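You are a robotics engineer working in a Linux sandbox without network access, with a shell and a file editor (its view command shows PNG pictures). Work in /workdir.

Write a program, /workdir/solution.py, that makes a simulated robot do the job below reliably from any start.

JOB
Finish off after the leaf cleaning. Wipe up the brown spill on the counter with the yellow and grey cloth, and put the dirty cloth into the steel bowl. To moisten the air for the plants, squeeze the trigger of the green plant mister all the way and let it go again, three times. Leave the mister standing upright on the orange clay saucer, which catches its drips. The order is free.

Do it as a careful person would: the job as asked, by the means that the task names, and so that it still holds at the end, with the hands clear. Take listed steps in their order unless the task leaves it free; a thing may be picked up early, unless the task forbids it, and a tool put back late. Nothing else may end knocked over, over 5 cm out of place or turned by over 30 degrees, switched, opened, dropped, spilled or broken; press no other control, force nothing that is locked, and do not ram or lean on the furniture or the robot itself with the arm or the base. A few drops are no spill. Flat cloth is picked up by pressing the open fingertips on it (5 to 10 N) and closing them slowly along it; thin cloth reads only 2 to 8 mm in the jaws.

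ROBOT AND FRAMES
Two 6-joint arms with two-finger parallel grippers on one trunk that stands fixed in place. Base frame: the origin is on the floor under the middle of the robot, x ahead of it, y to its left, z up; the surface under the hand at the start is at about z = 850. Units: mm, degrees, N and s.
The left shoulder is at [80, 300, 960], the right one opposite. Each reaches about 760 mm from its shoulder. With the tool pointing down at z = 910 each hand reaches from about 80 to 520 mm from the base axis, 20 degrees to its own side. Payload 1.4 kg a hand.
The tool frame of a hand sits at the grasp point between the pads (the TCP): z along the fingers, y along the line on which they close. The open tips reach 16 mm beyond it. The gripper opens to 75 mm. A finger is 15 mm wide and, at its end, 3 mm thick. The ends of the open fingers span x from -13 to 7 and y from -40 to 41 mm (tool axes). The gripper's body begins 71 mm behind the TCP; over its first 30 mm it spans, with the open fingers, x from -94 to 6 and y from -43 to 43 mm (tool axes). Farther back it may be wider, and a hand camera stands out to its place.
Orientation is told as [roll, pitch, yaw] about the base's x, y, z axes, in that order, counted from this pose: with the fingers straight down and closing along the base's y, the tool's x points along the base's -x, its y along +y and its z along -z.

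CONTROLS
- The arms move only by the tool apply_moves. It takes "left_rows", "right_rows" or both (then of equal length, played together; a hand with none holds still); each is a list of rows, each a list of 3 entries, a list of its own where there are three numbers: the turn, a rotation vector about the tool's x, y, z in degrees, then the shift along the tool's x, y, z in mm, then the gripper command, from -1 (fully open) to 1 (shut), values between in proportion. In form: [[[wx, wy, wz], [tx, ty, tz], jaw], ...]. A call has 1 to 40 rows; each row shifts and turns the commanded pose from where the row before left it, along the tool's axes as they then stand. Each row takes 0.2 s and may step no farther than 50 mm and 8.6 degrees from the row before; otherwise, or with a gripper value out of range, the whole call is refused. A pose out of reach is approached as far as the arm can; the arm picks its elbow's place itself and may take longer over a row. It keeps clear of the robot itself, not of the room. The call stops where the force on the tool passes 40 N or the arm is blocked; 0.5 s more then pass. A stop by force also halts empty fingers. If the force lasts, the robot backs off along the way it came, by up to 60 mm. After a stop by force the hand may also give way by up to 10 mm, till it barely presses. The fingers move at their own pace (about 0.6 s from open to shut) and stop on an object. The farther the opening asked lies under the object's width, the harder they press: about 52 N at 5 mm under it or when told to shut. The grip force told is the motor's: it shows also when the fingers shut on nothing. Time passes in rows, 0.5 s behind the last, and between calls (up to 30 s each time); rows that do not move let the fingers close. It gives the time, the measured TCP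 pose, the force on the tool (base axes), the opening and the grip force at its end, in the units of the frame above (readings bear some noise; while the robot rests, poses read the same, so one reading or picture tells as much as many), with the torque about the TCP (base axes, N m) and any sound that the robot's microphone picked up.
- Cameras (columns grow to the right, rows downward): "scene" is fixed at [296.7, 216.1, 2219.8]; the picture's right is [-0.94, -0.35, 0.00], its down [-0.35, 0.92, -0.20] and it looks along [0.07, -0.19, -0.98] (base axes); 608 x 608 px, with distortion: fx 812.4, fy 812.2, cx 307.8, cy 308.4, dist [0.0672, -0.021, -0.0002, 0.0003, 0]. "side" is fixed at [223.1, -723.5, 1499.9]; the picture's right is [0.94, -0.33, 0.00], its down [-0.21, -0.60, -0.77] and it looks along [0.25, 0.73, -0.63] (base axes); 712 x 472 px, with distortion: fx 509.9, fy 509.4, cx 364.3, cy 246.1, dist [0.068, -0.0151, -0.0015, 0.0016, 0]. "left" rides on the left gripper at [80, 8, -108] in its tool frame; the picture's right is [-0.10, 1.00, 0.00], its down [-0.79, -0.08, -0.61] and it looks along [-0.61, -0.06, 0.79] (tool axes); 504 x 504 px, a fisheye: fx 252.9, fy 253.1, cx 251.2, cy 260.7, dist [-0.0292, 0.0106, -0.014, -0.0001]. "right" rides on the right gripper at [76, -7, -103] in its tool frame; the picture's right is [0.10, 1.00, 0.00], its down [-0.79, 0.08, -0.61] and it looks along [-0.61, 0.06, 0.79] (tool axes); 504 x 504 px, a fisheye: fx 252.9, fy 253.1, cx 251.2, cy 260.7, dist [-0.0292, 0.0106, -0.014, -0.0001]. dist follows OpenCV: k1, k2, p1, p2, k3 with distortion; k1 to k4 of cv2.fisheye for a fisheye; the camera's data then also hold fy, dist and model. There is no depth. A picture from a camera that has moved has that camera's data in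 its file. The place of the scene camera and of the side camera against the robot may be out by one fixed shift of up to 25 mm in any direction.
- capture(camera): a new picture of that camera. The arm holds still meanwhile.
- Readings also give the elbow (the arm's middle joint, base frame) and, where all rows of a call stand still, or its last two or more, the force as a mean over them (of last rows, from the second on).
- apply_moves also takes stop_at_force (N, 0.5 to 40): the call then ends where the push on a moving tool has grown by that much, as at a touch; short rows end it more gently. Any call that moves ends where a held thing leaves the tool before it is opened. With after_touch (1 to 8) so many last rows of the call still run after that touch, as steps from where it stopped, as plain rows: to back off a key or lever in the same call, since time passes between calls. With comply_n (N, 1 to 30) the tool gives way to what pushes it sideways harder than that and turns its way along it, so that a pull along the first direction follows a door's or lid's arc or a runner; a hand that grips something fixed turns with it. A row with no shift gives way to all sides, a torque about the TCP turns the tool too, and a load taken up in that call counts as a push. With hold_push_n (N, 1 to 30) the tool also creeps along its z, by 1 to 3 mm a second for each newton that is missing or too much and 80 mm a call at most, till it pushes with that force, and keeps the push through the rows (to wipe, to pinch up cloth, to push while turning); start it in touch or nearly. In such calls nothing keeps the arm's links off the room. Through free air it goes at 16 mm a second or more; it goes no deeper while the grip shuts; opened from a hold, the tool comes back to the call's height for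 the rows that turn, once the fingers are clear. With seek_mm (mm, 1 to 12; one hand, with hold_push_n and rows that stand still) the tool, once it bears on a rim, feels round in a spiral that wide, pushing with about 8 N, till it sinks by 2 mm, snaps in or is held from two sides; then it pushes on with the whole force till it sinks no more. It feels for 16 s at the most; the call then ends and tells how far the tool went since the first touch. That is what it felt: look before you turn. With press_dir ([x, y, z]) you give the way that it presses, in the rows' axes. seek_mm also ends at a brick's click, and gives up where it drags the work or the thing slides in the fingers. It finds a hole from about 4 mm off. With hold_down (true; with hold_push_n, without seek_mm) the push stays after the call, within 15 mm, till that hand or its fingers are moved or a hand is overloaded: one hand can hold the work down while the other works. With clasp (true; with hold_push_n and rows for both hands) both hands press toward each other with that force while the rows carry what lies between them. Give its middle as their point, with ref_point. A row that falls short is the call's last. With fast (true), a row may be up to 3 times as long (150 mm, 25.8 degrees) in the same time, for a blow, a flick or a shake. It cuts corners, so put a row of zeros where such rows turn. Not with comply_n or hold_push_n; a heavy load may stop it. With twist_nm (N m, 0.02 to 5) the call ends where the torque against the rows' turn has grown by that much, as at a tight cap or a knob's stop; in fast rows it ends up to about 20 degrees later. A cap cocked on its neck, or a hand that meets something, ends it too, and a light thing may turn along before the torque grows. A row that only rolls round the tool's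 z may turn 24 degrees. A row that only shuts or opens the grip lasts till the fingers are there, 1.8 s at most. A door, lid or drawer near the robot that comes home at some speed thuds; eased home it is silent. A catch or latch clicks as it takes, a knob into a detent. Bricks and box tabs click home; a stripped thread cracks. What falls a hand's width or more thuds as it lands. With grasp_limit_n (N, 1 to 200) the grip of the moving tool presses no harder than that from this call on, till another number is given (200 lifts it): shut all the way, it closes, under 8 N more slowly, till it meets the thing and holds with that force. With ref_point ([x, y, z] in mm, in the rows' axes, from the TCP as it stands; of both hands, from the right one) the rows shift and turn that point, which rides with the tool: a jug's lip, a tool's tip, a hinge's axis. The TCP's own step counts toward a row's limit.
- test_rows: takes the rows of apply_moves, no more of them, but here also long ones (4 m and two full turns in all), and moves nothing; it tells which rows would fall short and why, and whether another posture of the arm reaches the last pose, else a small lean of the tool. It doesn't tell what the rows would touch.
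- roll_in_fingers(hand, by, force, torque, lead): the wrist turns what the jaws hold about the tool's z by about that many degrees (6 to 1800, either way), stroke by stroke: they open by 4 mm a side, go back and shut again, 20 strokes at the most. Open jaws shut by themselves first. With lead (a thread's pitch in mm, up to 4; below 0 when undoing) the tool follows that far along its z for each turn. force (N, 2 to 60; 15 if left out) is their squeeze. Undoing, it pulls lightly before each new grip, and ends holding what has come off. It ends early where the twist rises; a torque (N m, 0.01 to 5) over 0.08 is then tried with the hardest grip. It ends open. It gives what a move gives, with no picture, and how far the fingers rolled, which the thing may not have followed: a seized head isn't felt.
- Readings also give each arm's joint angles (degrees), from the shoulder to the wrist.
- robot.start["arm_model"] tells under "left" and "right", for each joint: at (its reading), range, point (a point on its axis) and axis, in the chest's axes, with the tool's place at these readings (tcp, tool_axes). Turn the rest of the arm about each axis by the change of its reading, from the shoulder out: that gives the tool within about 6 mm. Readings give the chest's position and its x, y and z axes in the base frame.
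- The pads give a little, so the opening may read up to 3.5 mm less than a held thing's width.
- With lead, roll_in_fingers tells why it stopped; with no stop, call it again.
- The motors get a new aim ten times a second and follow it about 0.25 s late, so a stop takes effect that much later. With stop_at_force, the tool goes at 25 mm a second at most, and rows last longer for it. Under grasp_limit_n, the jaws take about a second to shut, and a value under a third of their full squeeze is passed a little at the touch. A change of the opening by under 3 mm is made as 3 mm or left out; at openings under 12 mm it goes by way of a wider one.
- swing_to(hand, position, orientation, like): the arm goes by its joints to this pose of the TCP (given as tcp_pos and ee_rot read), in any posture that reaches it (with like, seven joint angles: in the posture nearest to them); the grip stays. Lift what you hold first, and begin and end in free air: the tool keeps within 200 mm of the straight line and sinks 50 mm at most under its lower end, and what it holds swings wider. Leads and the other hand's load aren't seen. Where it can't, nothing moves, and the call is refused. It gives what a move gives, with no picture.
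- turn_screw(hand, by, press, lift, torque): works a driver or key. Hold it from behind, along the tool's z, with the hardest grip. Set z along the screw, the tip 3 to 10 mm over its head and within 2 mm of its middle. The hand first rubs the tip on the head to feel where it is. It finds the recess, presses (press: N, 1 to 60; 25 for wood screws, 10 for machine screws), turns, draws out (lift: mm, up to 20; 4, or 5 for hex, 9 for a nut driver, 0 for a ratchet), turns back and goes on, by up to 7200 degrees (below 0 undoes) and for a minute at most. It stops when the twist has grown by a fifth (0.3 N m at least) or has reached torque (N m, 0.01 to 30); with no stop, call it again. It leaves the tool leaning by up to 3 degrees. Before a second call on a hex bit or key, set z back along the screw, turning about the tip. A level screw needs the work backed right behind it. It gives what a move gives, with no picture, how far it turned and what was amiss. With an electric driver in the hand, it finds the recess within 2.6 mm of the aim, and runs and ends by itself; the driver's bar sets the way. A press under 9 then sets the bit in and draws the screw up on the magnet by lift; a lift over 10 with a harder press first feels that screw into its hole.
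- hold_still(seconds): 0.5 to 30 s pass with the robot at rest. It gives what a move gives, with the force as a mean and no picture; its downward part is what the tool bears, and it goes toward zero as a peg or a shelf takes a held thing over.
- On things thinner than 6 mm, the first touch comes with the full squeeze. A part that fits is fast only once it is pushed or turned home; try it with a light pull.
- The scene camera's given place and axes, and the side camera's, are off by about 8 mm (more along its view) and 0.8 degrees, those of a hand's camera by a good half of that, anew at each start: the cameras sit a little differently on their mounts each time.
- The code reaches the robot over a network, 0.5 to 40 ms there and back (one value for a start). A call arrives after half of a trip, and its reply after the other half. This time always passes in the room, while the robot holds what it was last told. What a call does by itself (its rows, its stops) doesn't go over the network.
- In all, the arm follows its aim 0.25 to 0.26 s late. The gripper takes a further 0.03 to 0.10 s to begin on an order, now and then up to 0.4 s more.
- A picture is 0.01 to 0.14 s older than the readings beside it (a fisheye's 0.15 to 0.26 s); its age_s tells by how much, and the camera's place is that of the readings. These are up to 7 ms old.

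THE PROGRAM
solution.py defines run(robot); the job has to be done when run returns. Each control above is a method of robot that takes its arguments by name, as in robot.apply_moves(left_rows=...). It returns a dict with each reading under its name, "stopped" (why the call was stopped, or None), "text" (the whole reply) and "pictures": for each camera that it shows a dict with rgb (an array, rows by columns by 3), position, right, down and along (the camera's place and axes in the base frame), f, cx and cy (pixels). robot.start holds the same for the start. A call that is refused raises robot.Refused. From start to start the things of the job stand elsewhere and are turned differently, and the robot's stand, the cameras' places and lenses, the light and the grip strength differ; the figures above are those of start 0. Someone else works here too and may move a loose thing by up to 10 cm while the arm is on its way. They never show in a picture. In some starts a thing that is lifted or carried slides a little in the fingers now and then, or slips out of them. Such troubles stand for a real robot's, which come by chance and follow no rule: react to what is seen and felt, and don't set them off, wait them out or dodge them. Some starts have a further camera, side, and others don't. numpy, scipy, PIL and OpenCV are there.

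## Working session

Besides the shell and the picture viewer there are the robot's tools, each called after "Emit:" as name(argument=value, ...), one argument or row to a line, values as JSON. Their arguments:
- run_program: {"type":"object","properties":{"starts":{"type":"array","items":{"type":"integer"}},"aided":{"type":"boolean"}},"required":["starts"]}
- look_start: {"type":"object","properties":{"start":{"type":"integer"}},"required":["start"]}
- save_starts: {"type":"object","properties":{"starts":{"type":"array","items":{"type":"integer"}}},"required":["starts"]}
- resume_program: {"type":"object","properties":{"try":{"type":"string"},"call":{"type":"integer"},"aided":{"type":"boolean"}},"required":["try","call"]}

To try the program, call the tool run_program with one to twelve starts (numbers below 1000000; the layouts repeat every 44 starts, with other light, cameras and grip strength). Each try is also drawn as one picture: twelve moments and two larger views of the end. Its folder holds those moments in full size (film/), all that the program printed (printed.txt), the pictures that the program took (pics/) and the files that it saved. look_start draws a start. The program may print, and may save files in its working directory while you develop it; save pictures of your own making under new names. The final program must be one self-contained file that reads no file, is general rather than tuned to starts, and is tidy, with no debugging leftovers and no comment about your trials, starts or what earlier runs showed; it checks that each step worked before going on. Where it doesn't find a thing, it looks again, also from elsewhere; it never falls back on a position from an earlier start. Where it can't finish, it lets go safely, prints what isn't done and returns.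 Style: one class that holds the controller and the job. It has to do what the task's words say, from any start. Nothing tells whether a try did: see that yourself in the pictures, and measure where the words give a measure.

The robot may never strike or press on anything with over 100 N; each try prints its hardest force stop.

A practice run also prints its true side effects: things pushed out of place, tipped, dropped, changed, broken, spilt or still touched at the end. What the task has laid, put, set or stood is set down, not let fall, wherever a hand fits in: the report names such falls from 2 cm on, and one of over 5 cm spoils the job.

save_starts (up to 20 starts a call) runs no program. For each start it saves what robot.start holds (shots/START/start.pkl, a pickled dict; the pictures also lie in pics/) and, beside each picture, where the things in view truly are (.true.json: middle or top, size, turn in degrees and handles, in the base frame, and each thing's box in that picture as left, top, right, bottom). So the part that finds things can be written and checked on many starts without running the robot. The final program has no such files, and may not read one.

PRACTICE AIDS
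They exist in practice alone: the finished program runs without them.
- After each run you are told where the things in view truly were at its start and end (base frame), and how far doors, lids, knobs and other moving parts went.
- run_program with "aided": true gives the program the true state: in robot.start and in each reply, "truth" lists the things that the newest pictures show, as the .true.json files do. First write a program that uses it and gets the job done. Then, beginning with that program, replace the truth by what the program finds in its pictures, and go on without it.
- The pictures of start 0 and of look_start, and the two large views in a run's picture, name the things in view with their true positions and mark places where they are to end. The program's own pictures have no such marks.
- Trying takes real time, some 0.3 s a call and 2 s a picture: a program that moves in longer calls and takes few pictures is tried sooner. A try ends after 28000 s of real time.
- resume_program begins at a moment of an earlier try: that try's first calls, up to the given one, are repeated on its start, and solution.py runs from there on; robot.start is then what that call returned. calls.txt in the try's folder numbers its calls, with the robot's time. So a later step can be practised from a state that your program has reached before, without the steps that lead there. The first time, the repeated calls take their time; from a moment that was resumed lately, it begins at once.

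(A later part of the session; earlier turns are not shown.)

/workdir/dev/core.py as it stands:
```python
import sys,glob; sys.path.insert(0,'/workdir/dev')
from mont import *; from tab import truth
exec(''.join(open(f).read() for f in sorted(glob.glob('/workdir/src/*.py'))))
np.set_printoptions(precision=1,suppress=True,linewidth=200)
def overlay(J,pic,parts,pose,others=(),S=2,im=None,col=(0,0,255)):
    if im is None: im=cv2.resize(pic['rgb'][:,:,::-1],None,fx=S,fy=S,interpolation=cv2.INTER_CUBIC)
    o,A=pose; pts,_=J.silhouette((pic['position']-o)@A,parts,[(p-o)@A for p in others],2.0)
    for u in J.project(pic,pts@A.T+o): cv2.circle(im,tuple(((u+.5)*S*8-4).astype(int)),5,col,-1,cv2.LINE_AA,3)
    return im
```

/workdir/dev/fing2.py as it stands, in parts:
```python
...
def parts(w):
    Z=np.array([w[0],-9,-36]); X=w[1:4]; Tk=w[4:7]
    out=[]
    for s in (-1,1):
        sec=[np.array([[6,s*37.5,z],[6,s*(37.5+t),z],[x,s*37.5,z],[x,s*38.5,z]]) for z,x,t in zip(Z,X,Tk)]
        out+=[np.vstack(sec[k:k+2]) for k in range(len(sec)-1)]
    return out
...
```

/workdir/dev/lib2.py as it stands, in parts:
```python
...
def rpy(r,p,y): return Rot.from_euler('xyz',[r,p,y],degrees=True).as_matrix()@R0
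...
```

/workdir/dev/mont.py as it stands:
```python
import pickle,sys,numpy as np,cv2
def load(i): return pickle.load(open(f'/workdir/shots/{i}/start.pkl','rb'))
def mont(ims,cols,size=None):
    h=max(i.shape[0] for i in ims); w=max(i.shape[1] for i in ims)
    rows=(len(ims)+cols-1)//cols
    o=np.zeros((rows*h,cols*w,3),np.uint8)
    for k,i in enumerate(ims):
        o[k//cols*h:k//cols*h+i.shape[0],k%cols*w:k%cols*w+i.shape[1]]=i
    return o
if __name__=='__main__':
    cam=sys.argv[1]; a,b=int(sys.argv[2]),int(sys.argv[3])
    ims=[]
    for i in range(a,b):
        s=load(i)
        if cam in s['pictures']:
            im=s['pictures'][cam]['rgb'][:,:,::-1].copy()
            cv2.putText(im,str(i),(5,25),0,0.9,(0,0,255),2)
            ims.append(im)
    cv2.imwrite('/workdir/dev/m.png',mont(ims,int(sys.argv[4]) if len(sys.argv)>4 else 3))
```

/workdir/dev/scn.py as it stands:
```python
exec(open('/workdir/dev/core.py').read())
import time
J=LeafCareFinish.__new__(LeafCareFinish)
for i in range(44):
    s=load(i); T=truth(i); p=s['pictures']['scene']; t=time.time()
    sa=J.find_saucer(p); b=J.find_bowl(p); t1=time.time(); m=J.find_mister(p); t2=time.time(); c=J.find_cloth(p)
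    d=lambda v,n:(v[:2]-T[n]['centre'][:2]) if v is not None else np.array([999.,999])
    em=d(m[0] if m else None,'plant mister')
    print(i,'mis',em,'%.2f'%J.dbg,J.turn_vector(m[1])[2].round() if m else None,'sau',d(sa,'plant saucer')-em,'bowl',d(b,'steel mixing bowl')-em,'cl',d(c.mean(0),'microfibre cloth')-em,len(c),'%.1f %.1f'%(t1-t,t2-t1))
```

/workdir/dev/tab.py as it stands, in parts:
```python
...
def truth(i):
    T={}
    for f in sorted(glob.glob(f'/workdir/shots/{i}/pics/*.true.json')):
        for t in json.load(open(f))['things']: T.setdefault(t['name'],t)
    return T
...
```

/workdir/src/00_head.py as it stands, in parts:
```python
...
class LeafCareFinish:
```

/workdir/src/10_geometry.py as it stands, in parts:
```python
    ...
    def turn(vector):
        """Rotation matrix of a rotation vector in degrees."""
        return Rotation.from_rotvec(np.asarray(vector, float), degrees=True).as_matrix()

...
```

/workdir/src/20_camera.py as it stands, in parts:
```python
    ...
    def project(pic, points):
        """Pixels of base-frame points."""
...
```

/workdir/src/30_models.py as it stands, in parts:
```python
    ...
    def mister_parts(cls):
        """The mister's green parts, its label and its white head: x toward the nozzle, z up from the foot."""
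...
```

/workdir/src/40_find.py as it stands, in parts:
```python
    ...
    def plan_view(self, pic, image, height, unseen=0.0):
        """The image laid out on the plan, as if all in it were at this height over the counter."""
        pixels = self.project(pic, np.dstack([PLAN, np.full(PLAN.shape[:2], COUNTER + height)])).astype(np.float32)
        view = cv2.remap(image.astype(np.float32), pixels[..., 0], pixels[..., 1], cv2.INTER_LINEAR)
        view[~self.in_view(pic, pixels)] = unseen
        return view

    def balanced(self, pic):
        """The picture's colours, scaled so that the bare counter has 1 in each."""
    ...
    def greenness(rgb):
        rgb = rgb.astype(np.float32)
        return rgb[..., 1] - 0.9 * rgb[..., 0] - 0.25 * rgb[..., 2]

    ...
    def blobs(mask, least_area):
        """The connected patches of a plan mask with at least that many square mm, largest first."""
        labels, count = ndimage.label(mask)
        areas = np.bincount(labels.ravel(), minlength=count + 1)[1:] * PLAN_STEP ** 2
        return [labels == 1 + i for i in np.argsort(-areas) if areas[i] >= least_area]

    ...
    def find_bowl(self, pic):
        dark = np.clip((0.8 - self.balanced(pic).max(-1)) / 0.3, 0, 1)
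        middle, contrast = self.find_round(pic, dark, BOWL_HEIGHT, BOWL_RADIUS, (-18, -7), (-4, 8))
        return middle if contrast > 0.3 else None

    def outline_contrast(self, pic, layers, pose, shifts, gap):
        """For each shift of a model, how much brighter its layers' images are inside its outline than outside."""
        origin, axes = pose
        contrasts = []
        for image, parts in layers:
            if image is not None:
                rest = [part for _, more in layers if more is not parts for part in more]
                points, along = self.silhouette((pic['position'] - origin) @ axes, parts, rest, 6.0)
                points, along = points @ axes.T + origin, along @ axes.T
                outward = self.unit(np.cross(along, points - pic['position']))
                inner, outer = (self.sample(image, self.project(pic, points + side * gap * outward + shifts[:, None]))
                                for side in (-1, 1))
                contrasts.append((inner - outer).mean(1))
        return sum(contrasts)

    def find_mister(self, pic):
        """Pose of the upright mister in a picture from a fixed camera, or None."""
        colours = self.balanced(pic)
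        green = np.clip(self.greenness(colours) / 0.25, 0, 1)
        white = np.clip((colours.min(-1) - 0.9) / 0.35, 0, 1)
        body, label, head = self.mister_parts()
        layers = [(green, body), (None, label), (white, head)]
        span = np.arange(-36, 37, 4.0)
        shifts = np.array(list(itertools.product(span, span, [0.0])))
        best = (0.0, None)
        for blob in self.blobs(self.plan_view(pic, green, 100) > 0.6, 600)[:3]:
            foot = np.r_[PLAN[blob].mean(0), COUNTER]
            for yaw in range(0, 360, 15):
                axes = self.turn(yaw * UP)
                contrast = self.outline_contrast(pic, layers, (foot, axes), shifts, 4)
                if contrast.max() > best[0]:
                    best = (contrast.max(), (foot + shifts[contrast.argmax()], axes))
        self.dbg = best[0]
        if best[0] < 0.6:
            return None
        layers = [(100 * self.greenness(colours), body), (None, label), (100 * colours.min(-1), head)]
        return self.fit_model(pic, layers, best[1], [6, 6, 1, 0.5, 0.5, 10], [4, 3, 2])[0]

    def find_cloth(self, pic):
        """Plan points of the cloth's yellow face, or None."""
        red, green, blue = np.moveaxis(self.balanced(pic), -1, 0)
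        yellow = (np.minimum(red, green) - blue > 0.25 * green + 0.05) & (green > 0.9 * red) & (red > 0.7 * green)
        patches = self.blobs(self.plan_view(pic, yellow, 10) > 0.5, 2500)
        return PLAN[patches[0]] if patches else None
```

View /workdir/dev/m.png

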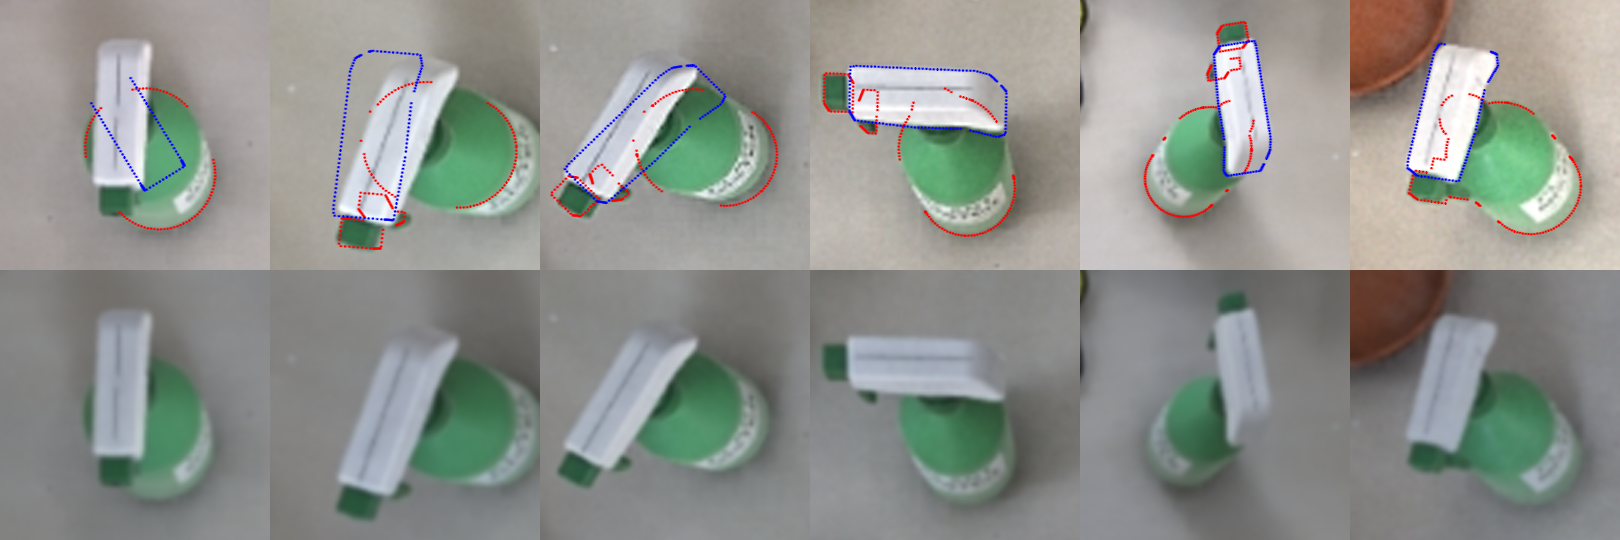

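```bash
cd /workdir; python - <<'E'
import re
s=open('src/40_find.py').read()
a=s.index("    def outline_contrast"); b=s.index("    def find_cloth")
s=s[:a]+'''    def match_model(self, pic, layers, pose, ways, reach):
        """Slide a model along two ways, up to reach pixels, to where the picture speaks most for it.

        layers: from back to front, pairs of evidence (an image from -1 to 1, or None) and convex parts.
        Returns the evidence summed under the model, its mean, and the pose.
        """
        origin, axes = pose
        outlines = [[self.project(pic, part @ axes.T + origin) for part in parts] for _, parts in layers]
        corners = np.vstack(sum(outlines, []))
        low = np.floor(corners.min(0))
        size = np.minimum(np.ceil(corners.max(0) - low).astype(int) + 1, 900)
        canvas = np.zeros(size[::-1], np.uint8)
        for number, group in enumerate(outlines, 1):
            for outline in group:
                hull = cv2.convexHull(((outline - low) * 16).astype(np.int32))
                cv2.fillConvexPoly(canvas, hull, number, shift=4)
        score, area = 0, 1
        for number, (evidence, _) in enumerate(layers, 1):
            if evidence is not None:
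                window = cv2.warpAffine(evidence, np.c_[np.eye(2), reach - low], tuple(size + 2 * reach))
                score = score + cv2.matchTemplate(window, (canvas == number).astype(np.float32), cv2.TM_CCORR)
                area += (canvas == number).sum()
        _, total, _, place = cv2.minMaxLoc(score)
        middle = origin + 120 * axes[:, 2]
        rates = (self.project(pic, middle + ways) - self.project(pic, middle)).T
        return total, total / area, (origin + np.linalg.solve(rates, np.subtract(place, reach)) @ ways, axes)

    def find_mister(self, pic):
        """Pose of the upright mister in a picture from above, or None."""
        colours = self.balanced(pic)
        green = np.clip((self.greenness(colours) - 0.02) / 0.12, -1, 1)
        white = np.clip((colours[..., 2] - 1.15) / 0.15, -1, 1) * (green < 0)
        body, label, head = self.mister_parts()
        layers = [(green, body[:1]), (None, label), (green, body[1:]), (white - (green > 0), head)]
        level = np.eye(3)[:2]
        matches = [self.match_model(pic, layers, (np.r_[PLAN[blob].mean(0), COUNTER], self.turn(yaw * UP)), level, 25)
                   for blob in self.blobs(self.plan_view(pic, green, 100) > 0.6, 600)[:3] for yaw in range(0, 360, 12)]
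        if not matches:
            return None
        foot, axes = max(matches, key=lambda match: match[0])[2]
        _, share, pose = max((self.match_model(pic, layers, (foot, self.turn(yaw * UP) @ axes), level, 5)
                              for yaw in range(-10, 11, 2)), key=lambda match: match[0])
        self.dbg = share
        return pose if share > 0.4 else None

'''+s[b:]
s=s.replace("yellow = (np.minimum(red, green) - blue > 0.25 * green + 0.05) & (green > 0.9 * red) & (red > 0.7 * green)","yellow = (np.minimum(red, green) - blue > 0.15 * green + 0.05) & (green > 0.95 * red) & (red > 0.7 * green)")
s=s.replace("(white - (green > 0), head)","(white, head)").replace(" * (green < 0)\n","\n")
open('src/40_find.py','w').write(s)
E
python dev/scn.py | awk '{print}' | cut -c1-120
```

```text
0 mis [20.2 -7.5] 0.76 90.0 sau [ 1.5 -1.3] bowl [-1.7  2.5] cl [-3.2  2.4] 3543 0.1 0.3
1 mis [21.8 11.2] 0.73 90.0 sau [ 3.3 -7.8] bowl [ -1.5 -10. ] cl [-8.5 16.4] 5102 0.1 0.2
2 mis [17.1  3.8] 0.70 88.0 sau [-2.6 -0.3] bowl [-5.6  4. ] cl [ 2.9 17.3] 4864 0.1 0.2
3 mis [-5.9  2.6] 0.54 90.0 sau [-3.1  0.9] bowl [-0.3  2.4] cl [ 1.6 13. ] 4713 0.1 0.3
4 mis [10.2  0.3] 0.80 88.0 sau [-0.7 -2.8] bowl [-4.5  1.2] cl [-0.9 11. ] 4528 0.1 0.2
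5 mis [32.6  5.3] 0.72 92.0 sau [2.4 0.2] bowl [-0.4  1.2] cl [-0.8 13.9] 4867 0.1 0.1
6 mis [13.  -6.5] 0.61 90.0 sau [ 0.7 -6.2] bowl [-4.8 -2. ] cl [ 0.6 13.7] 4885 0.1 0.4
7 mis [ -9.9 -11.2] 0.75 90.0 sau [0.2 2.7] bowl [0.4 4.4] cl [1.9 9.9] 4405 0.1 0.2
8 mis [ 6.1 -9. ] 0.69 90.0 sau [-1.8 -3.2] bowl [-2.6 -0.5] cl [-1.7 11.8] 4858 0.1 0.3
9 mis [27.3  0.2] 0.64 92.0 sau [ 3.1 -1.7] bowl [-0.8 -0.2] cl [ 1.1 12.3] 4841 0.1 0.3
10 mis [11.5  7.8] 0.60 88.0 sau [ 1.7 -2.6] bowl [-1.1 -3.9] cl [-2.8 14.1] 5004 0.1 0.3
11 mis [19.6 -8.4] 0.72 90.0 sau [1.9 2.5] bowl [ 0.1 -5.6] cl [-7.5  9. ] 4752 0.1 0.4
12 mis [20.9 11.6] 0.68 92.0 sau [ 4.1 -3.1] bowl [-5.5 -6.2] cl [-5.6 15.7] 5070 0.1 0.4
13 mis [2.4 0.3] 0.68 88.0 sau [ 2.1 -7.6] bowl [-5.1 -8.2] cl [-5.2 12.5] 4966 0.1 0.3
14 mis [-7.6  2.8] 0.68 90.0 sau [-3.6 -5.1] bowl [-6.9 -3.1] cl [-4. 17.] 4985 0.1 0.2
15 mis [ 7.3 12.1] 0.68 92.0 sau [3.7 2.9] bowl [ 0.7 -0.4] cl [-4.1 15.3] 4959 0.1 0.1
16 mis [20.3  1.4] 0.56 90.0 sau [ 2.7 -3.7] bowl [-1.6 -0.2] cl [ 2.6 13. ] 4875 0.1 0.3
17 mis [ 4.2 -3.1] 0.68 90.0 sau [ 1.6 -5.2] bowl [-4.7 -3.9] cl [-3.2 15.6] 5021 0.1 0.3
18 mis [21.3  5.5] 0.69 92.0 sau [ 3.2 -4. ] bowl [-4.5 -3. ] cl [-2.9 14.2] 5014 0.1 0.2
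19 mis [16.4 -1.6] 0.59 88.0 sau [-1.9 -7.2] bowl [-9.4 -3. ] cl [-0.8 18. ] 5026 0.1 0.2
20 mis [ 11.6 -10.3] 0.75 88.0 sau [ 2.9 -1.2] bowl [ 0.4 -0.7] cl [-0.1 11.5] 4834 0.1 0.4
21 mis [-7.2 12.6] 0.71 90.0 sau [-6.3 -0.1] bowl [-5.3  1.2] cl [-4.1 17.3] 4897 0.1 0.1
22 mis [29.  -0.2] 0.81 86.0 sau [ -0.8 -11.1] bowl [-15.3   1.7] cl [-4.5 18.2] 4887 0.1 0.2
23 mis [14.7 21.7] 0.63 90.0 sau [-2.4 -5. ] bowl [-7.2 -1.2] cl [ 0.1 18.2] 4993 0.1 0.3
24 mis [12.3 17.5] 0.77 90.0 sau [ 2.2 -3.5] bowl [-5.3 -2.6] cl [-2.6 17.9] 5056 0.1 0.3
25 mis [-8.2 27.3] 0.67 88.0 sau [0.2 1.9] bowl [ 0.7 -1.1] cl [-0.7 14.7] 4782 0.1 0.2
26 mis [-4.3  5.8] 0.72 90.0 sau [-3.2  0.3] bowl [-2.7  4.8] cl [-2.9  6.3] 3993 0.1 0.3
27 mis [15.5 -8.3] 0.69 90.0 sau [ 1.  -1.7] bowl [-5.3  5.3] cl [ 3.  17.7] 4838 0.1 0.3
28 mis [ 15.5 -19.7] 0.70 90.0 sau [ 0.8 -5.6] bowl [-4.2 -1.6] cl [-0.9 13.1] 4805 0.1 0.2
29 mis [ 3.1 -2.5] 0.73 88.0 sau [-3.7 -4. ] bowl [-9.6  4.2] cl [-4.4 18.5] 5015 0.1 0.2
30 mis [ 18.8 -13.7] 0.75 90.0 sau [-3.1 -8.1] bowl [-11.    6.9] cl [-1.1 16.6] 4710 0.1 0.3
31 mis [-11.    0.8] 0.69 90.0 sau [-2.  -6.3] bowl [-9.  -4.1] cl [-5.  16.3] 5057 0.1 0.2
32 mis [16.   5.3] 0.64 90.0 sau [ 2.3 -3.6] bowl [ 2.3 -2.1] cl [ 1.3 13. ] 4930 0.1 0.3
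33 mis [-13.    0.7] 0.80 88.0 sau [0.  2.3] bowl [-1.5 -0.7] cl [-5.5 11.9] 4589 0.1 0.1
34 mis [32. -6.] 0.69 92.0 sau [ 7.2 -8.7] bowl [ -4.8 -13.1] cl [-6.4  6.4] 4451 0.1 0.2
35 mis [  0.7 -11.2] 0.60 88.0 sau [  0.  -10.8] bowl [-5.5 -5.3] cl [4.5 8.3] 4398 0.1 0.1
36 mis [34.8 14.9] 0.73 90.0 sau [ 1.  -4.7] bowl [-6.3 -2.7] cl [-6.8  8.4] 3971 0.1 0.3
37 mis [-4.7  6.3] 0.72 90.0 sau [-2.  -1.1] bowl [-3.3  0.9] cl [-2.  16.2] 4902 0.1 0.4
38 mis [19.1  8.6] 0.74 88.0 sau [ 3.6 -0.9] bowl [-1.4 -3.4] cl [-3.6 12.7] 4998 0.1 0.4
39 mis [13.8 14.8] 0.58 90.0 sau [ 2.7 -1.3] bowl [-1.3 -1.6] cl [-0.4 16. ] 4949 0.1 0.2
40 mis [7.6 2.2] 0.48 88.0 sau [-1.1 -3.2] bowl [-3.6  0.7] cl [ 0.3 16.6] 4904 0.1 0.3
41 mis [-6.8 -2.9] 0.76 88.0 sau [ 2.8 -7.1] bowl [-6.3 -7.7] cl [-5.7 15.8] 5041 0.1 0.2
42 mis [ 25.2 -11.6] 0.72 88.0 sau [  4.  -14.4] bowl [-9.2 -8.4] cl [ 5.5 11.5] 4407 0.1 0.2
43 mis [-9.4  2.8] 0.72 92.0 sau [-1.1  0.7] bowl [-2.3 -0. ] cl [-4.  14.8] 4958 0.1 0.2
```

```bash
cd /workdir; sed -i 's/return pose if share > 0.4 else None/return pose if share > 0.3 else None/' src/40_find.py; cat >> src/40_find.py <<'E'
    def brownness(self, pic):
        """On the plan, how much browner than the bare counter each place is; not a number where it is hidden."""
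        red, green, blue = np.moveaxis(self.plan_view(pic, self.balanced(pic), 0), -1, 0)
        warmth = (red - blue) / (red + blue + 0.05)
        redness = (red - green) / (red + green + 0.05)
        plain = (green > 0.4) & (redness > 0.1 * warmth - 0.03) & (redness < 0.5 * warmth + 0.03) & (warmth > -0.08)
        return np.where(plain, warmth, np.nan)

    def find_spill(self, pic):
        """Plan mask of the spill with the drops round it, or None."""
        brown = ndimage.binary_opening(self.brownness(pic) > 0.1) & (PLAN[..., 0] > 300)
        patches = self.blobs(ndimage.binary_opening(brown, iterations=3), 900)
        return brown & ndimage.binary_dilation(patches[0], iterations=10) if patches else None

E
cat > dev/t.py <<'E'
exec(open('/workdir/dev/core.py').read())
J=LeafCareFinish.__new__(LeafCareFinish)
ims=[]
for i in range(44):
    s=load(i); p=s['pictures']['scene']; m=J.find_spill(p); b=J.brownness(p); T=truth(i)
    e=J.find_bowl(p)[:2]-T['steel mixing bowl']['centre'][:2]
    P=PLAN[m]-e; c=np.array(T['microfibre cloth']['centre'][:2])
    print(i,m.sum()*6.25,P.min(0)-c,P.max(0)-c,'%.2f'%np.median(b[m]),'rim gap %.0f'%(np.linalg.norm(P-T['steel mixing bowl']['centre'][:2],axis=1).min()-130),end=' | ' if i%2==0 else '\n')
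    v=cv2.cvtColor(np.clip(np.nan_to_num(b,nan=-1)*600+80,0,255).astype(np.uint8),cv2.COLOR_GRAY2BGR); v[m&~ndimage.binary_erosion(m)]=(0,0,255)
    if i%3==0: ims.append(v[::-1,::-1][60:,60:-60])
cv2.imwrite('/workdir/dev/m.png',mont(ims,5))
E
python dev/t.py
```

```text
0 4450.0 [ -58.  -222.5] [  22. -150.] 0.13 rim gap 52 | 1 4231.25 [ -64.8 -211.2] [  12.7 -141.2] 0.12 rim gap 59
2 5087.5 [ -51.  -227.8] [  26.5 -142.8] 0.14 rim gap 52 | 3 4600.0 [ -55.8 -227.5] [  21.8 -145. ] 0.13 rim gap 53
4 4437.5 [ -55.2 -221.5] [  24.8 -146.5] 0.13 rim gap 34 | 5 4068.75 [ -59.2 -219. ] [  18.2 -149. ] 0.12 rim gap 51
6 3331.25 [ -52.8 -211.5] [  19.8 -149. ] 0.11 rim gap 38 | 7 4525.0 [ -60.  -223.2] [  22.5 -150.8] 0.13 rim gap 45
8 4112.5 [ -58. -218.] [  19.5 -148. ] 0.12 rim gap 41 | 9 4043.75 [ -56.  -217.5] [  21.5 -150. ] 0.12 rim gap 40
10 5150.0 [ -59.9 -226.4] [  20.1 -138.9] 0.14 rim gap 56 | 11 3681.25 [ -59.2 -216. ] [  13.2 -148.5] 0.12 rim gap 31
12 5331.25 [ -59.9 -225.4] [  22.6 -137.9] 0.15 rim gap 55 | 13 3587.5 [145.7 247.8] [193.2 350.3] 0.40 rim gap 523
14 3450.0 [ -52.5 -212.2] [  20.  -147.2] 0.11 rim gap 54 | 15 4425.0 [ -62.5 -216.7] [  17.5 -146.7] 0.13 rim gap 55
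16 3931.25 [ -53.2 -218.8] [  21.8 -148.8] 0.12 rim gap 37 | 17 4262.5 [ -56.5 -215.5] [  21.  -145.5] 0.12 rim gap 43
18 4231.25 [ -56.2 -217.5] [  21.2 -147.5] 0.12 rim gap 40 | 19 4937.5 [ -51.6 -222.9] [  25.9 -137.9] 0.13 rim gap 57
20 5162.5 [ -56.5 -231.5] [  23.5 -144. ] 0.14 rim gap 60 | 21 5093.75 [ -59.5 -228.8] [  20.5 -141.2] 0.14 rim gap 51
22 5500.0 [ -50.8 -231.5] [  31.8 -141.5] 0.15 rim gap 52 | 23 5081.25 [ -52.  -225.5] [  25.5 -140.5] 0.14 rim gap 66
24 4368.75 [ -56.6 -214.9] [  20.9 -144.9] 0.12 rim gap 59 | 25 5031.25 [ -57.  -228.8] [  20.5 -143.8] 0.14 rim gap 51
26 5287.5 [ -57.4 -233.1] [  22.6 -145.6] 0.15 rim gap 48 | 27 5012.5 [ -49.8 -229.5] [  27.8 -144.5] 0.14 rim gap 49
28 4793.75 [ -53.2 -226.2] [  21.8 -143.8] 0.13 rim gap 54 | 29 5481.25 [ -55.5 -234.2] [  27.  -144.2] 0.15 rim gap 46
30 5237.5 [ -52.3 -233.2] [  27.7 -145.7] 0.14 rim gap 37 | 31 5275.0 [ -57.  -224.3] [  23.  -139.3] 0.14 rim gap 56
32 5168.75 [ -60.2 -228.2] [  19.8 -140.7] 0.14 rim gap 48 | 33 4637.5 [ -65. -220.] [  17.5 -147.5] 0.13 rim gap 62
34 5525.0 [ -61.6 -225.9] [  23.4 -135.9] 0.15 rim gap 64 | 35 5281.25 [ -57.2 -228.5] [  22.8 -141. ] 0.14 rim gap 44
36 4550.0 [ -55.5 -214.8] [  24.5 -142.2] 0.13 rim gap 60 | 37 4212.5 [ -56.5 -217.2] [  21.  -147.2] 0.12 rim gap 65
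38 5293.75 [ -59.8 -230.2] [  20.2 -140.2] 0.14 rim gap 77 | 39 4543.75 [ -54.5 -223.2] [  20.5 -143.2] 0.12 rim gap 57
40 3556.25 [ -51.1 -212.9] [  18.9 -150.4] 0.12 rim gap 53 | 41 4481.25 [ -61.4 -214.4] [  21.1 -141.9] 0.13 rim gap 37
42 4393.75 [ -58.  -212.5] [  22.  -142.5] 0.12 rim gap 58 | 43 3806.25 [ -55.2 -217.8] [  19.8 -150.2] 0.12 rim gap 46
```

View /workdir/dev/m.png

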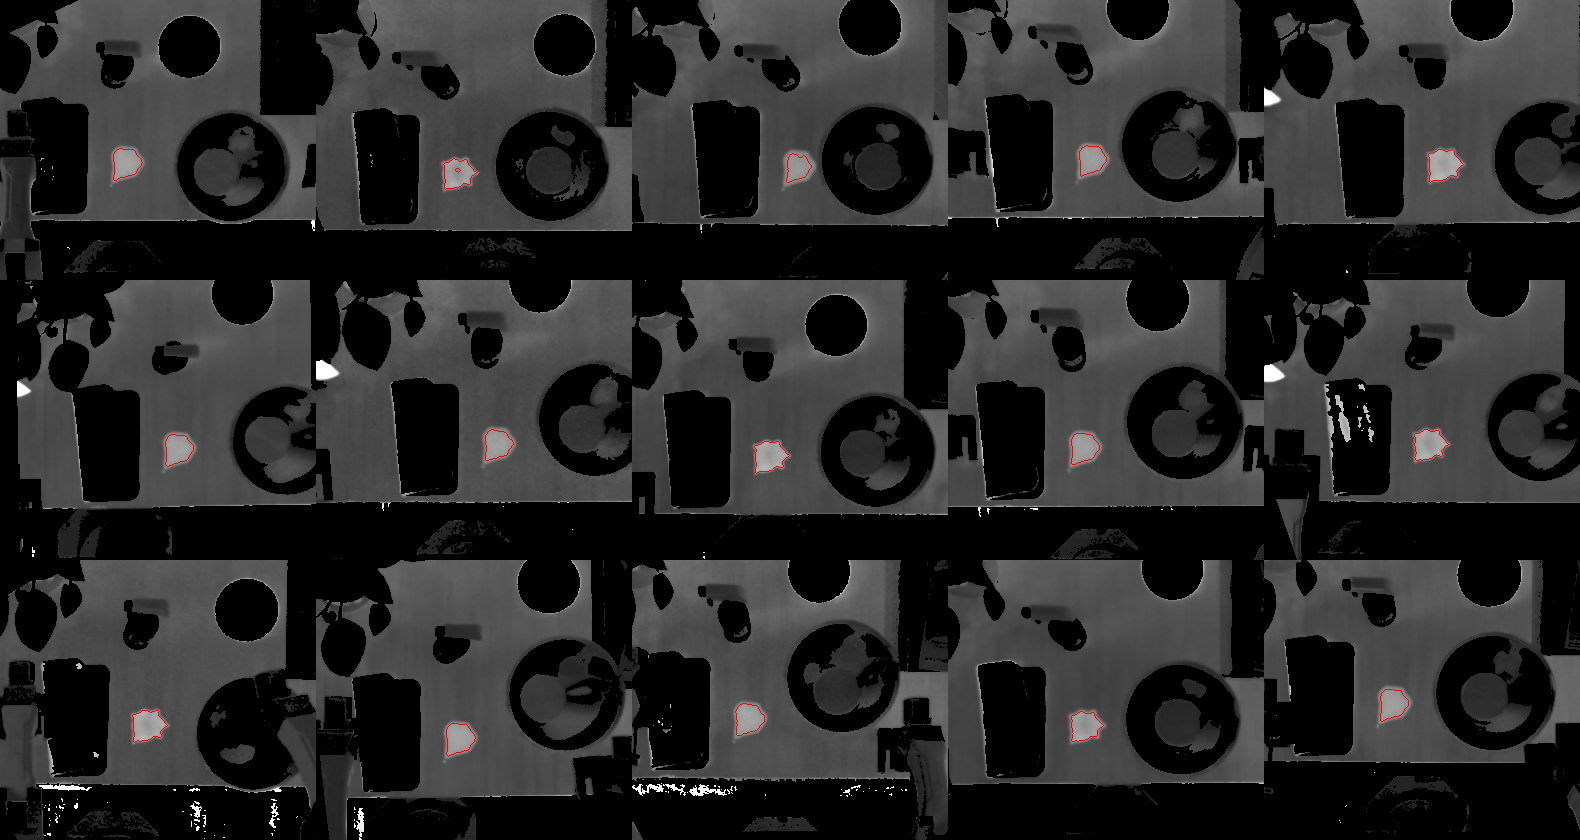

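```bash
cd /workdir; python - <<'E'
s=open('src/40_find.py').read()
s=s.replace("& (redness < 0.5 * warmth + 0.03) & (warmth > -0.08)","& (redness < 0.5 * warmth + 0.03)\n        plain &= (warmth > -0.08) & (warmth < 0.27)")
s=s.replace("self.brownness(pic) > 0.1)","self.brownness(pic) > 0.06)")
open('src/40_find.py','w').write(s)
E
python dev/t.py | cut -c1-140 | awk 'NR%4==3'; cat dev/ident.py; python - <<'E'
import pickle
s=pickle.load(open('/workdir/shots/0/start.pkl','rb')); m=s['arm_model']['right']; print(m['range']); print(m['point']); print(m['axis']); print(s.keys())
E
python dev/ident.py 008 right s2 s1 s0 | awk 'NR%2==0' | head -40
```

```text
4 5606.25 [ -62.8 -224. ] [  27.2 -144. ] 0.12 rim gap 31 | 5 5375.0 [ -64.2 -224. ] [  23.2 -146.5] 0.12 rim gap 46
12 5950.0 [ -62.4 -227.9] [  25.1 -135.4] 0.14 rim gap 52 | 13 5412.5 [ -64.3 -217.2] [  23.2 -139.7] 0.11 rim gap 38
20 5718.75 [ -61.5 -234. ] [  23.5 -141.5] 0.14 rim gap 58 | 21 5675.0 [ -59.5 -231.2] [  23.  -138.8] 0.14 rim gap 49
28 5500.0 [ -55.8 -231.2] [  24.2 -141.2] 0.12 rim gap 49 | 29 5950.0 [ -58.  -236.8] [  27.  -141.8] 0.14 rim gap 44
36 5725.0 [ -63.  -219.8] [  27.  -139.8] 0.12 rim gap 56 | 37 5506.25 [ -64.  -222.2] [  26.  -142.2] 0.12 rim gap 60
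import pickle,sys,glob,numpy as np
sys.path.insert(0,'/workdir/dev'); from kin import *
np.set_printoptions(precision=1,suppress=True,linewidth=200)
d=glob.glob('/workdir/runs/'+sys.argv[1]+'*')[0]; s=pickle.load(open('/workdir/shots/%d/start.pkl'%(int(d.split('start')[1])%44),'rb'))
h=sys.argv[2]; A=Arm(s,h); last=None
for tag,r,cmd in pickle.load(open(d+'/log.pkl','rb')):
    if tag in sys.argv[3].split(','):
        q=np.array(r[h+'_joint angles'])[J]; qc,e=A.ik(*cmd[h],q); p=np.array(r[h+'_tcp_pos'])
        if tag[0]=='s' and len(tag)==2:
            if tag!=last: print('\n',tag,end=' ')
            a=int(tag[1]); print('%.0f:%.1f'%(cmd[h][0][a],(p-cmd[h][0])[a]),end=' ')
        else: print('\n'+tag,'%.0f %.1f'%(cmd[h][0][2],p[2]),q-qc,r[h+'_wrist_force'][2],end='')
        last=tag
[[-148.0, 173.0], [-88.0, 118.0], [0.0, 0.0], [2.0, 175.0], [-88.0, 88.0], [2.0, 178.0], [-118.0, 118.0]]
[[60.0, -300.0, -40.9], [79.2, -305.7, 0.0], [79.2, -305.7, 0.0], [190.1, -338.6, 237.3], [421.9, -407.3, 165.4], [459.9, -418.7, 91.5], [422.1, -407.6, 56.1]]
[[0.0, 0.0, 1.0], [0.2845, 0.9587, 0.0], [0.0, 0.0, 0.0], [0.2845, 0.9587, 0.0], [0.2845, 0.9587, 0.0], [-0.9587, 0.2845, -0.003], [0.0013, -0.0059, -1.0]]
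dict_keys(['stopped', 'text', 'time_s', 'left_tcp_pos', 'left_ee_rot', 'left_wrist_force', 'left_moment', 'left_opening', 'left_gripper_force', 'left_joint angles', 'left_elbow', 'right_tcp_pos', 'right_ee_rot', 'right_wrist_force', 'right_moment', 'right_opening', 'right_gripper_force', 'right_joint angles', 'right_elbow', 'chest position', 'chest axes', 'pictures', 'arm_model'])
 s2 1005:4.0 1007:2.2 1009:-0.1 1011:-3.2 1013:-7.1 1011:-5.2 1009:-3.2 1007:-0.9 1005:2.1 1003:5.4 1001:6.4 999:4.6 997:6.3 995:7.1 993:7.0 995:4.5 997:2.2 999:-0.2 1001:-3.3 1003:-6.8 
```

```bash
cd /workdir; cat > dev/t.py <<'E'
import pickle,sys,glob,numpy as np
sys.path.insert(0,'/workdir/dev'); from kin import *
np.set_printoptions(precision=2,suppress=True,linewidth=200)
s=pickle.load(open('shots/5/start.pkl','rb')); h='right'; A=Arm(s,h); q0=None
for k,(tag,r,cmd) in enumerate(pickle.load(open('runs/008_start5/log.pkl','rb'))):
    if h+'_tcp_pos' not in r or k>48: continue
    q=np.array(r[h+'_joint angles'])[J]; qm,_=A.ik(np.array(r[h+'_tcp_pos']),rpy(*r[h+'_ee_rot']),q); qc,e=A.ik(*cmd[h],q)
    if k<26 or k%2: print(tag,'dq',(qc-q0) if q0 is not None else '','err',qm-qc,np.array(r[h+'_tcp_pos'])-cmd[h][0])
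    q0=qc
E
python dev/t.py
```

```text
 dq  err [-0.41  5.54  4.68 -0.   -1.16 -0.16] [   0.     0.  -110.1]
swing dq [  1.74 -29.54  36.51 -52.24 -30.32  16.97] err [ 0.02  0.03 -0.2  -0.09  0.97 -0.17] [-0.1 -3.1  0.9]
 dq [ 68.22  31.54  -3.5  -65.21  58.15  17.56] err [-0.18 -0.61  0.83  0.82 -0.47  0.55] [-2.6 -1.7 -5. ]
 dq [  3.05  24.92 -26.72   1.73   3.04  -0.14] err [-0.01 -0.81  0.45 -0.06  0.09  0.22] [-2.25 -1.93  4.59]
 dq [ -0.     9.77  13.37 -23.14  -0.     0.  ] err [ 0.12 -0.62 -0.19  0.37  0.21  0.18] [-0.65  0.47  6.09]
s2 dq [-0.   -0.25 -0.14  0.38 -0.    0.  ] err [ 0.14 -0.4   0.02 -0.06  0.14  0.17] [-0.95  0.77  3.99]
s2 dq [ 0.   -0.24 -0.14  0.38 -0.   -0.  ] err [ 0.08 -0.16  0.11 -0.39  0.18  0.17] [-0.55  0.17  2.19]
s2 dq [ 0.   -0.24 -0.14  0.39  0.    0.  ] err [ 0.09  0.06  0.26 -0.65  0.19  0.17] [-0.65  0.17 -0.11]
s2 dq [-0.   -0.24 -0.15  0.39 -0.   -0.  ] err [ 0.07  0.3   0.37 -0.66  0.17  0.16] [-0.65 -0.03 -3.21]
s2 dq [-0.   -0.24 -0.15  0.39  0.    0.  ] err [ 0.08  0.53  0.57 -0.63  0.19  0.16] [-1.05 -0.23 -7.11]
s2 dq [ 0.    0.24  0.15 -0.39  0.   -0.  ] err [ 0.06  0.31  0.42 -0.26  0.17  0.16] [-0.95 -0.33 -5.21]
s2 dq [ 0.    0.24  0.15 -0.39  0.   -0.  ] err [0.1  0.06 0.28 0.12 0.2  0.16] [-1.15 -0.13 -3.21]
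s2 dq [-0.    0.24  0.14 -0.39 -0.   -0.  ] err [ 0.07 -0.15  0.14  0.36  0.18  0.14] [-0.95 -0.23 -0.91]
s2 dq [ 0.    0.24  0.14 -0.38  0.    0.  ] err [ 0.07 -0.38 -0.07  0.56  0.17  0.15] [-0.65 -0.03  2.09]
s2 dq [-0.    0.25  0.14 -0.38  0.   -0.  ] err [ 0.06 -0.63 -0.2   0.61  0.26  0.16] [-0.45 -0.23  5.39]
s2 dq [ 0.    0.25  0.13 -0.38  0.   -0.  ] err [ 0.04 -0.65 -0.34  0.66  0.14  0.19] [-0.05  0.17  6.39]
s2 dq [-0.    0.25  0.13 -0.38 -0.   -0.  ] err [ 0.04 -0.45 -0.41  0.75  0.14  0.19] [0.25 0.37 4.59]
s2 dq [-0.    0.25  0.13 -0.38 -0.    0.  ] err [ 0.05 -0.52 -0.52  0.72  0.15  0.19] [0.45 0.67 6.29]
s2 dq [-0.    0.26  0.12 -0.38 -0.   -0.  ] err [ 0.07 -0.57 -0.55  0.69  0.27  0.19] [0.45 0.57 7.09]
s2 dq [ 0.    0.26  0.12 -0.38  0.    0.  ] err [ 0.14 -0.53 -0.47  0.46  0.24  0.15] [0.05 1.27 6.99]
s2 dq [ 0.   -0.26 -0.12  0.38 -0.    0.  ] err [ 0.12 -0.35 -0.2   0.11  0.22  0.16] [-0.25  0.77  4.49]
s2 dq [-0.   -0.26 -0.12  0.38  0.   -0.  ] err [ 0.03 -0.07 -0.15 -0.1   0.14  0.19] [0.25 0.37 2.19]
s2 dq [ 0.   -0.25 -0.13  0.38 -0.   -0.  ] err [ 0.06  0.21 -0.08 -0.35  0.26  0.18] [ 0.25  0.27 -0.21]
s2 dq [ 0.   -0.25 -0.13  0.38  0.    0.  ] err [ 0.04  0.42  0.08 -0.38  0.15  0.18] [ 0.05  0.27 -3.31]
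s2 dq [-0.   -0.25 -0.13  0.38 -0.   -0.  ] err [-0.01  0.68  0.24 -0.45  0.1   0.18] [ 0.05 -0.23 -6.81]
s1 dq [ 0.21  0.22 -0.37  0.14  0.2  -0.01] err [ 0.04  0.44  0.45 -0.42  0.05  0.21] [-0.85 -0.13 -6.11]
s1 dq [ 0.2   0.22 -0.37  0.15  0.2  -0.01] err [-0.14 -0.02  0.57 -0.42 -0.13  0.23] [-0.55 -1.63 -2.41]
s1 dq [ 0.2   0.22 -0.38  0.15  0.2  -0.01] err [-0.22 -0.35  0.38 -0.44 -0.22  0.24] [ 0.15 -1.93  2.39]
s1 dq [-0.2  -0.22  0.37 -0.15 -0.2   0.01] err [ 0.02 -0.04 -0.29 -0.1   0.12  0.22] [0.65 0.57 2.89]
s1 dq [-0.2  -0.22  0.37 -0.14 -0.2   0.01] err [ 0.15  0.51 -0.69  0.07  0.45  0.16] [ 1.35  1.67 -0.21]
s1 dq [-0.21 -0.22  0.36 -0.14 -0.21  0.01] err [ 0.24  0.86 -0.57  0.43  0.54  0.15] [ 0.65  1.97 -5.91]
s1 dq [-0.21 -0.21  0.36 -0.14 -0.21  0.01] err [ 0.33  1.03 -0.42  0.42  0.54  0.09] [-0.05  2.57 -8.61]
s1 dq [-0.21 -0.21  0.35 -0.14 -0.21  0.01] err [ 0.22  0.93 -0.16  0.42  0.43  0.11] [-0.25  1.37 -9.51]
s1 dq [ 0.21  0.21 -0.35  0.14  0.21 -0.01] err [-0.02  0.5   0.58  0.11  0.09  0.13] [-1.15 -1.33 -9.61]
s1 dq [ 0.21  0.21 -0.36  0.14  0.21 -0.01] err [-0.15  0.14  0.53 -0.06 -0.14  0.15] [-0.55 -1.73 -5.01]
s0 dq [-0.16  0.28 -0.48  0.2  -0.16  0.01] err [ 0.03 -0.32  0.47 -0.48  0.13  0.13] [-1.25 -0.83  1.49]
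s0 dq [-0.15  0.29 -0.49  0.2  -0.15  0.01] err [ 0.13 -0.6   0.46 -0.52  0.22  0.12] [-1.85 -0.33  4.49]
```

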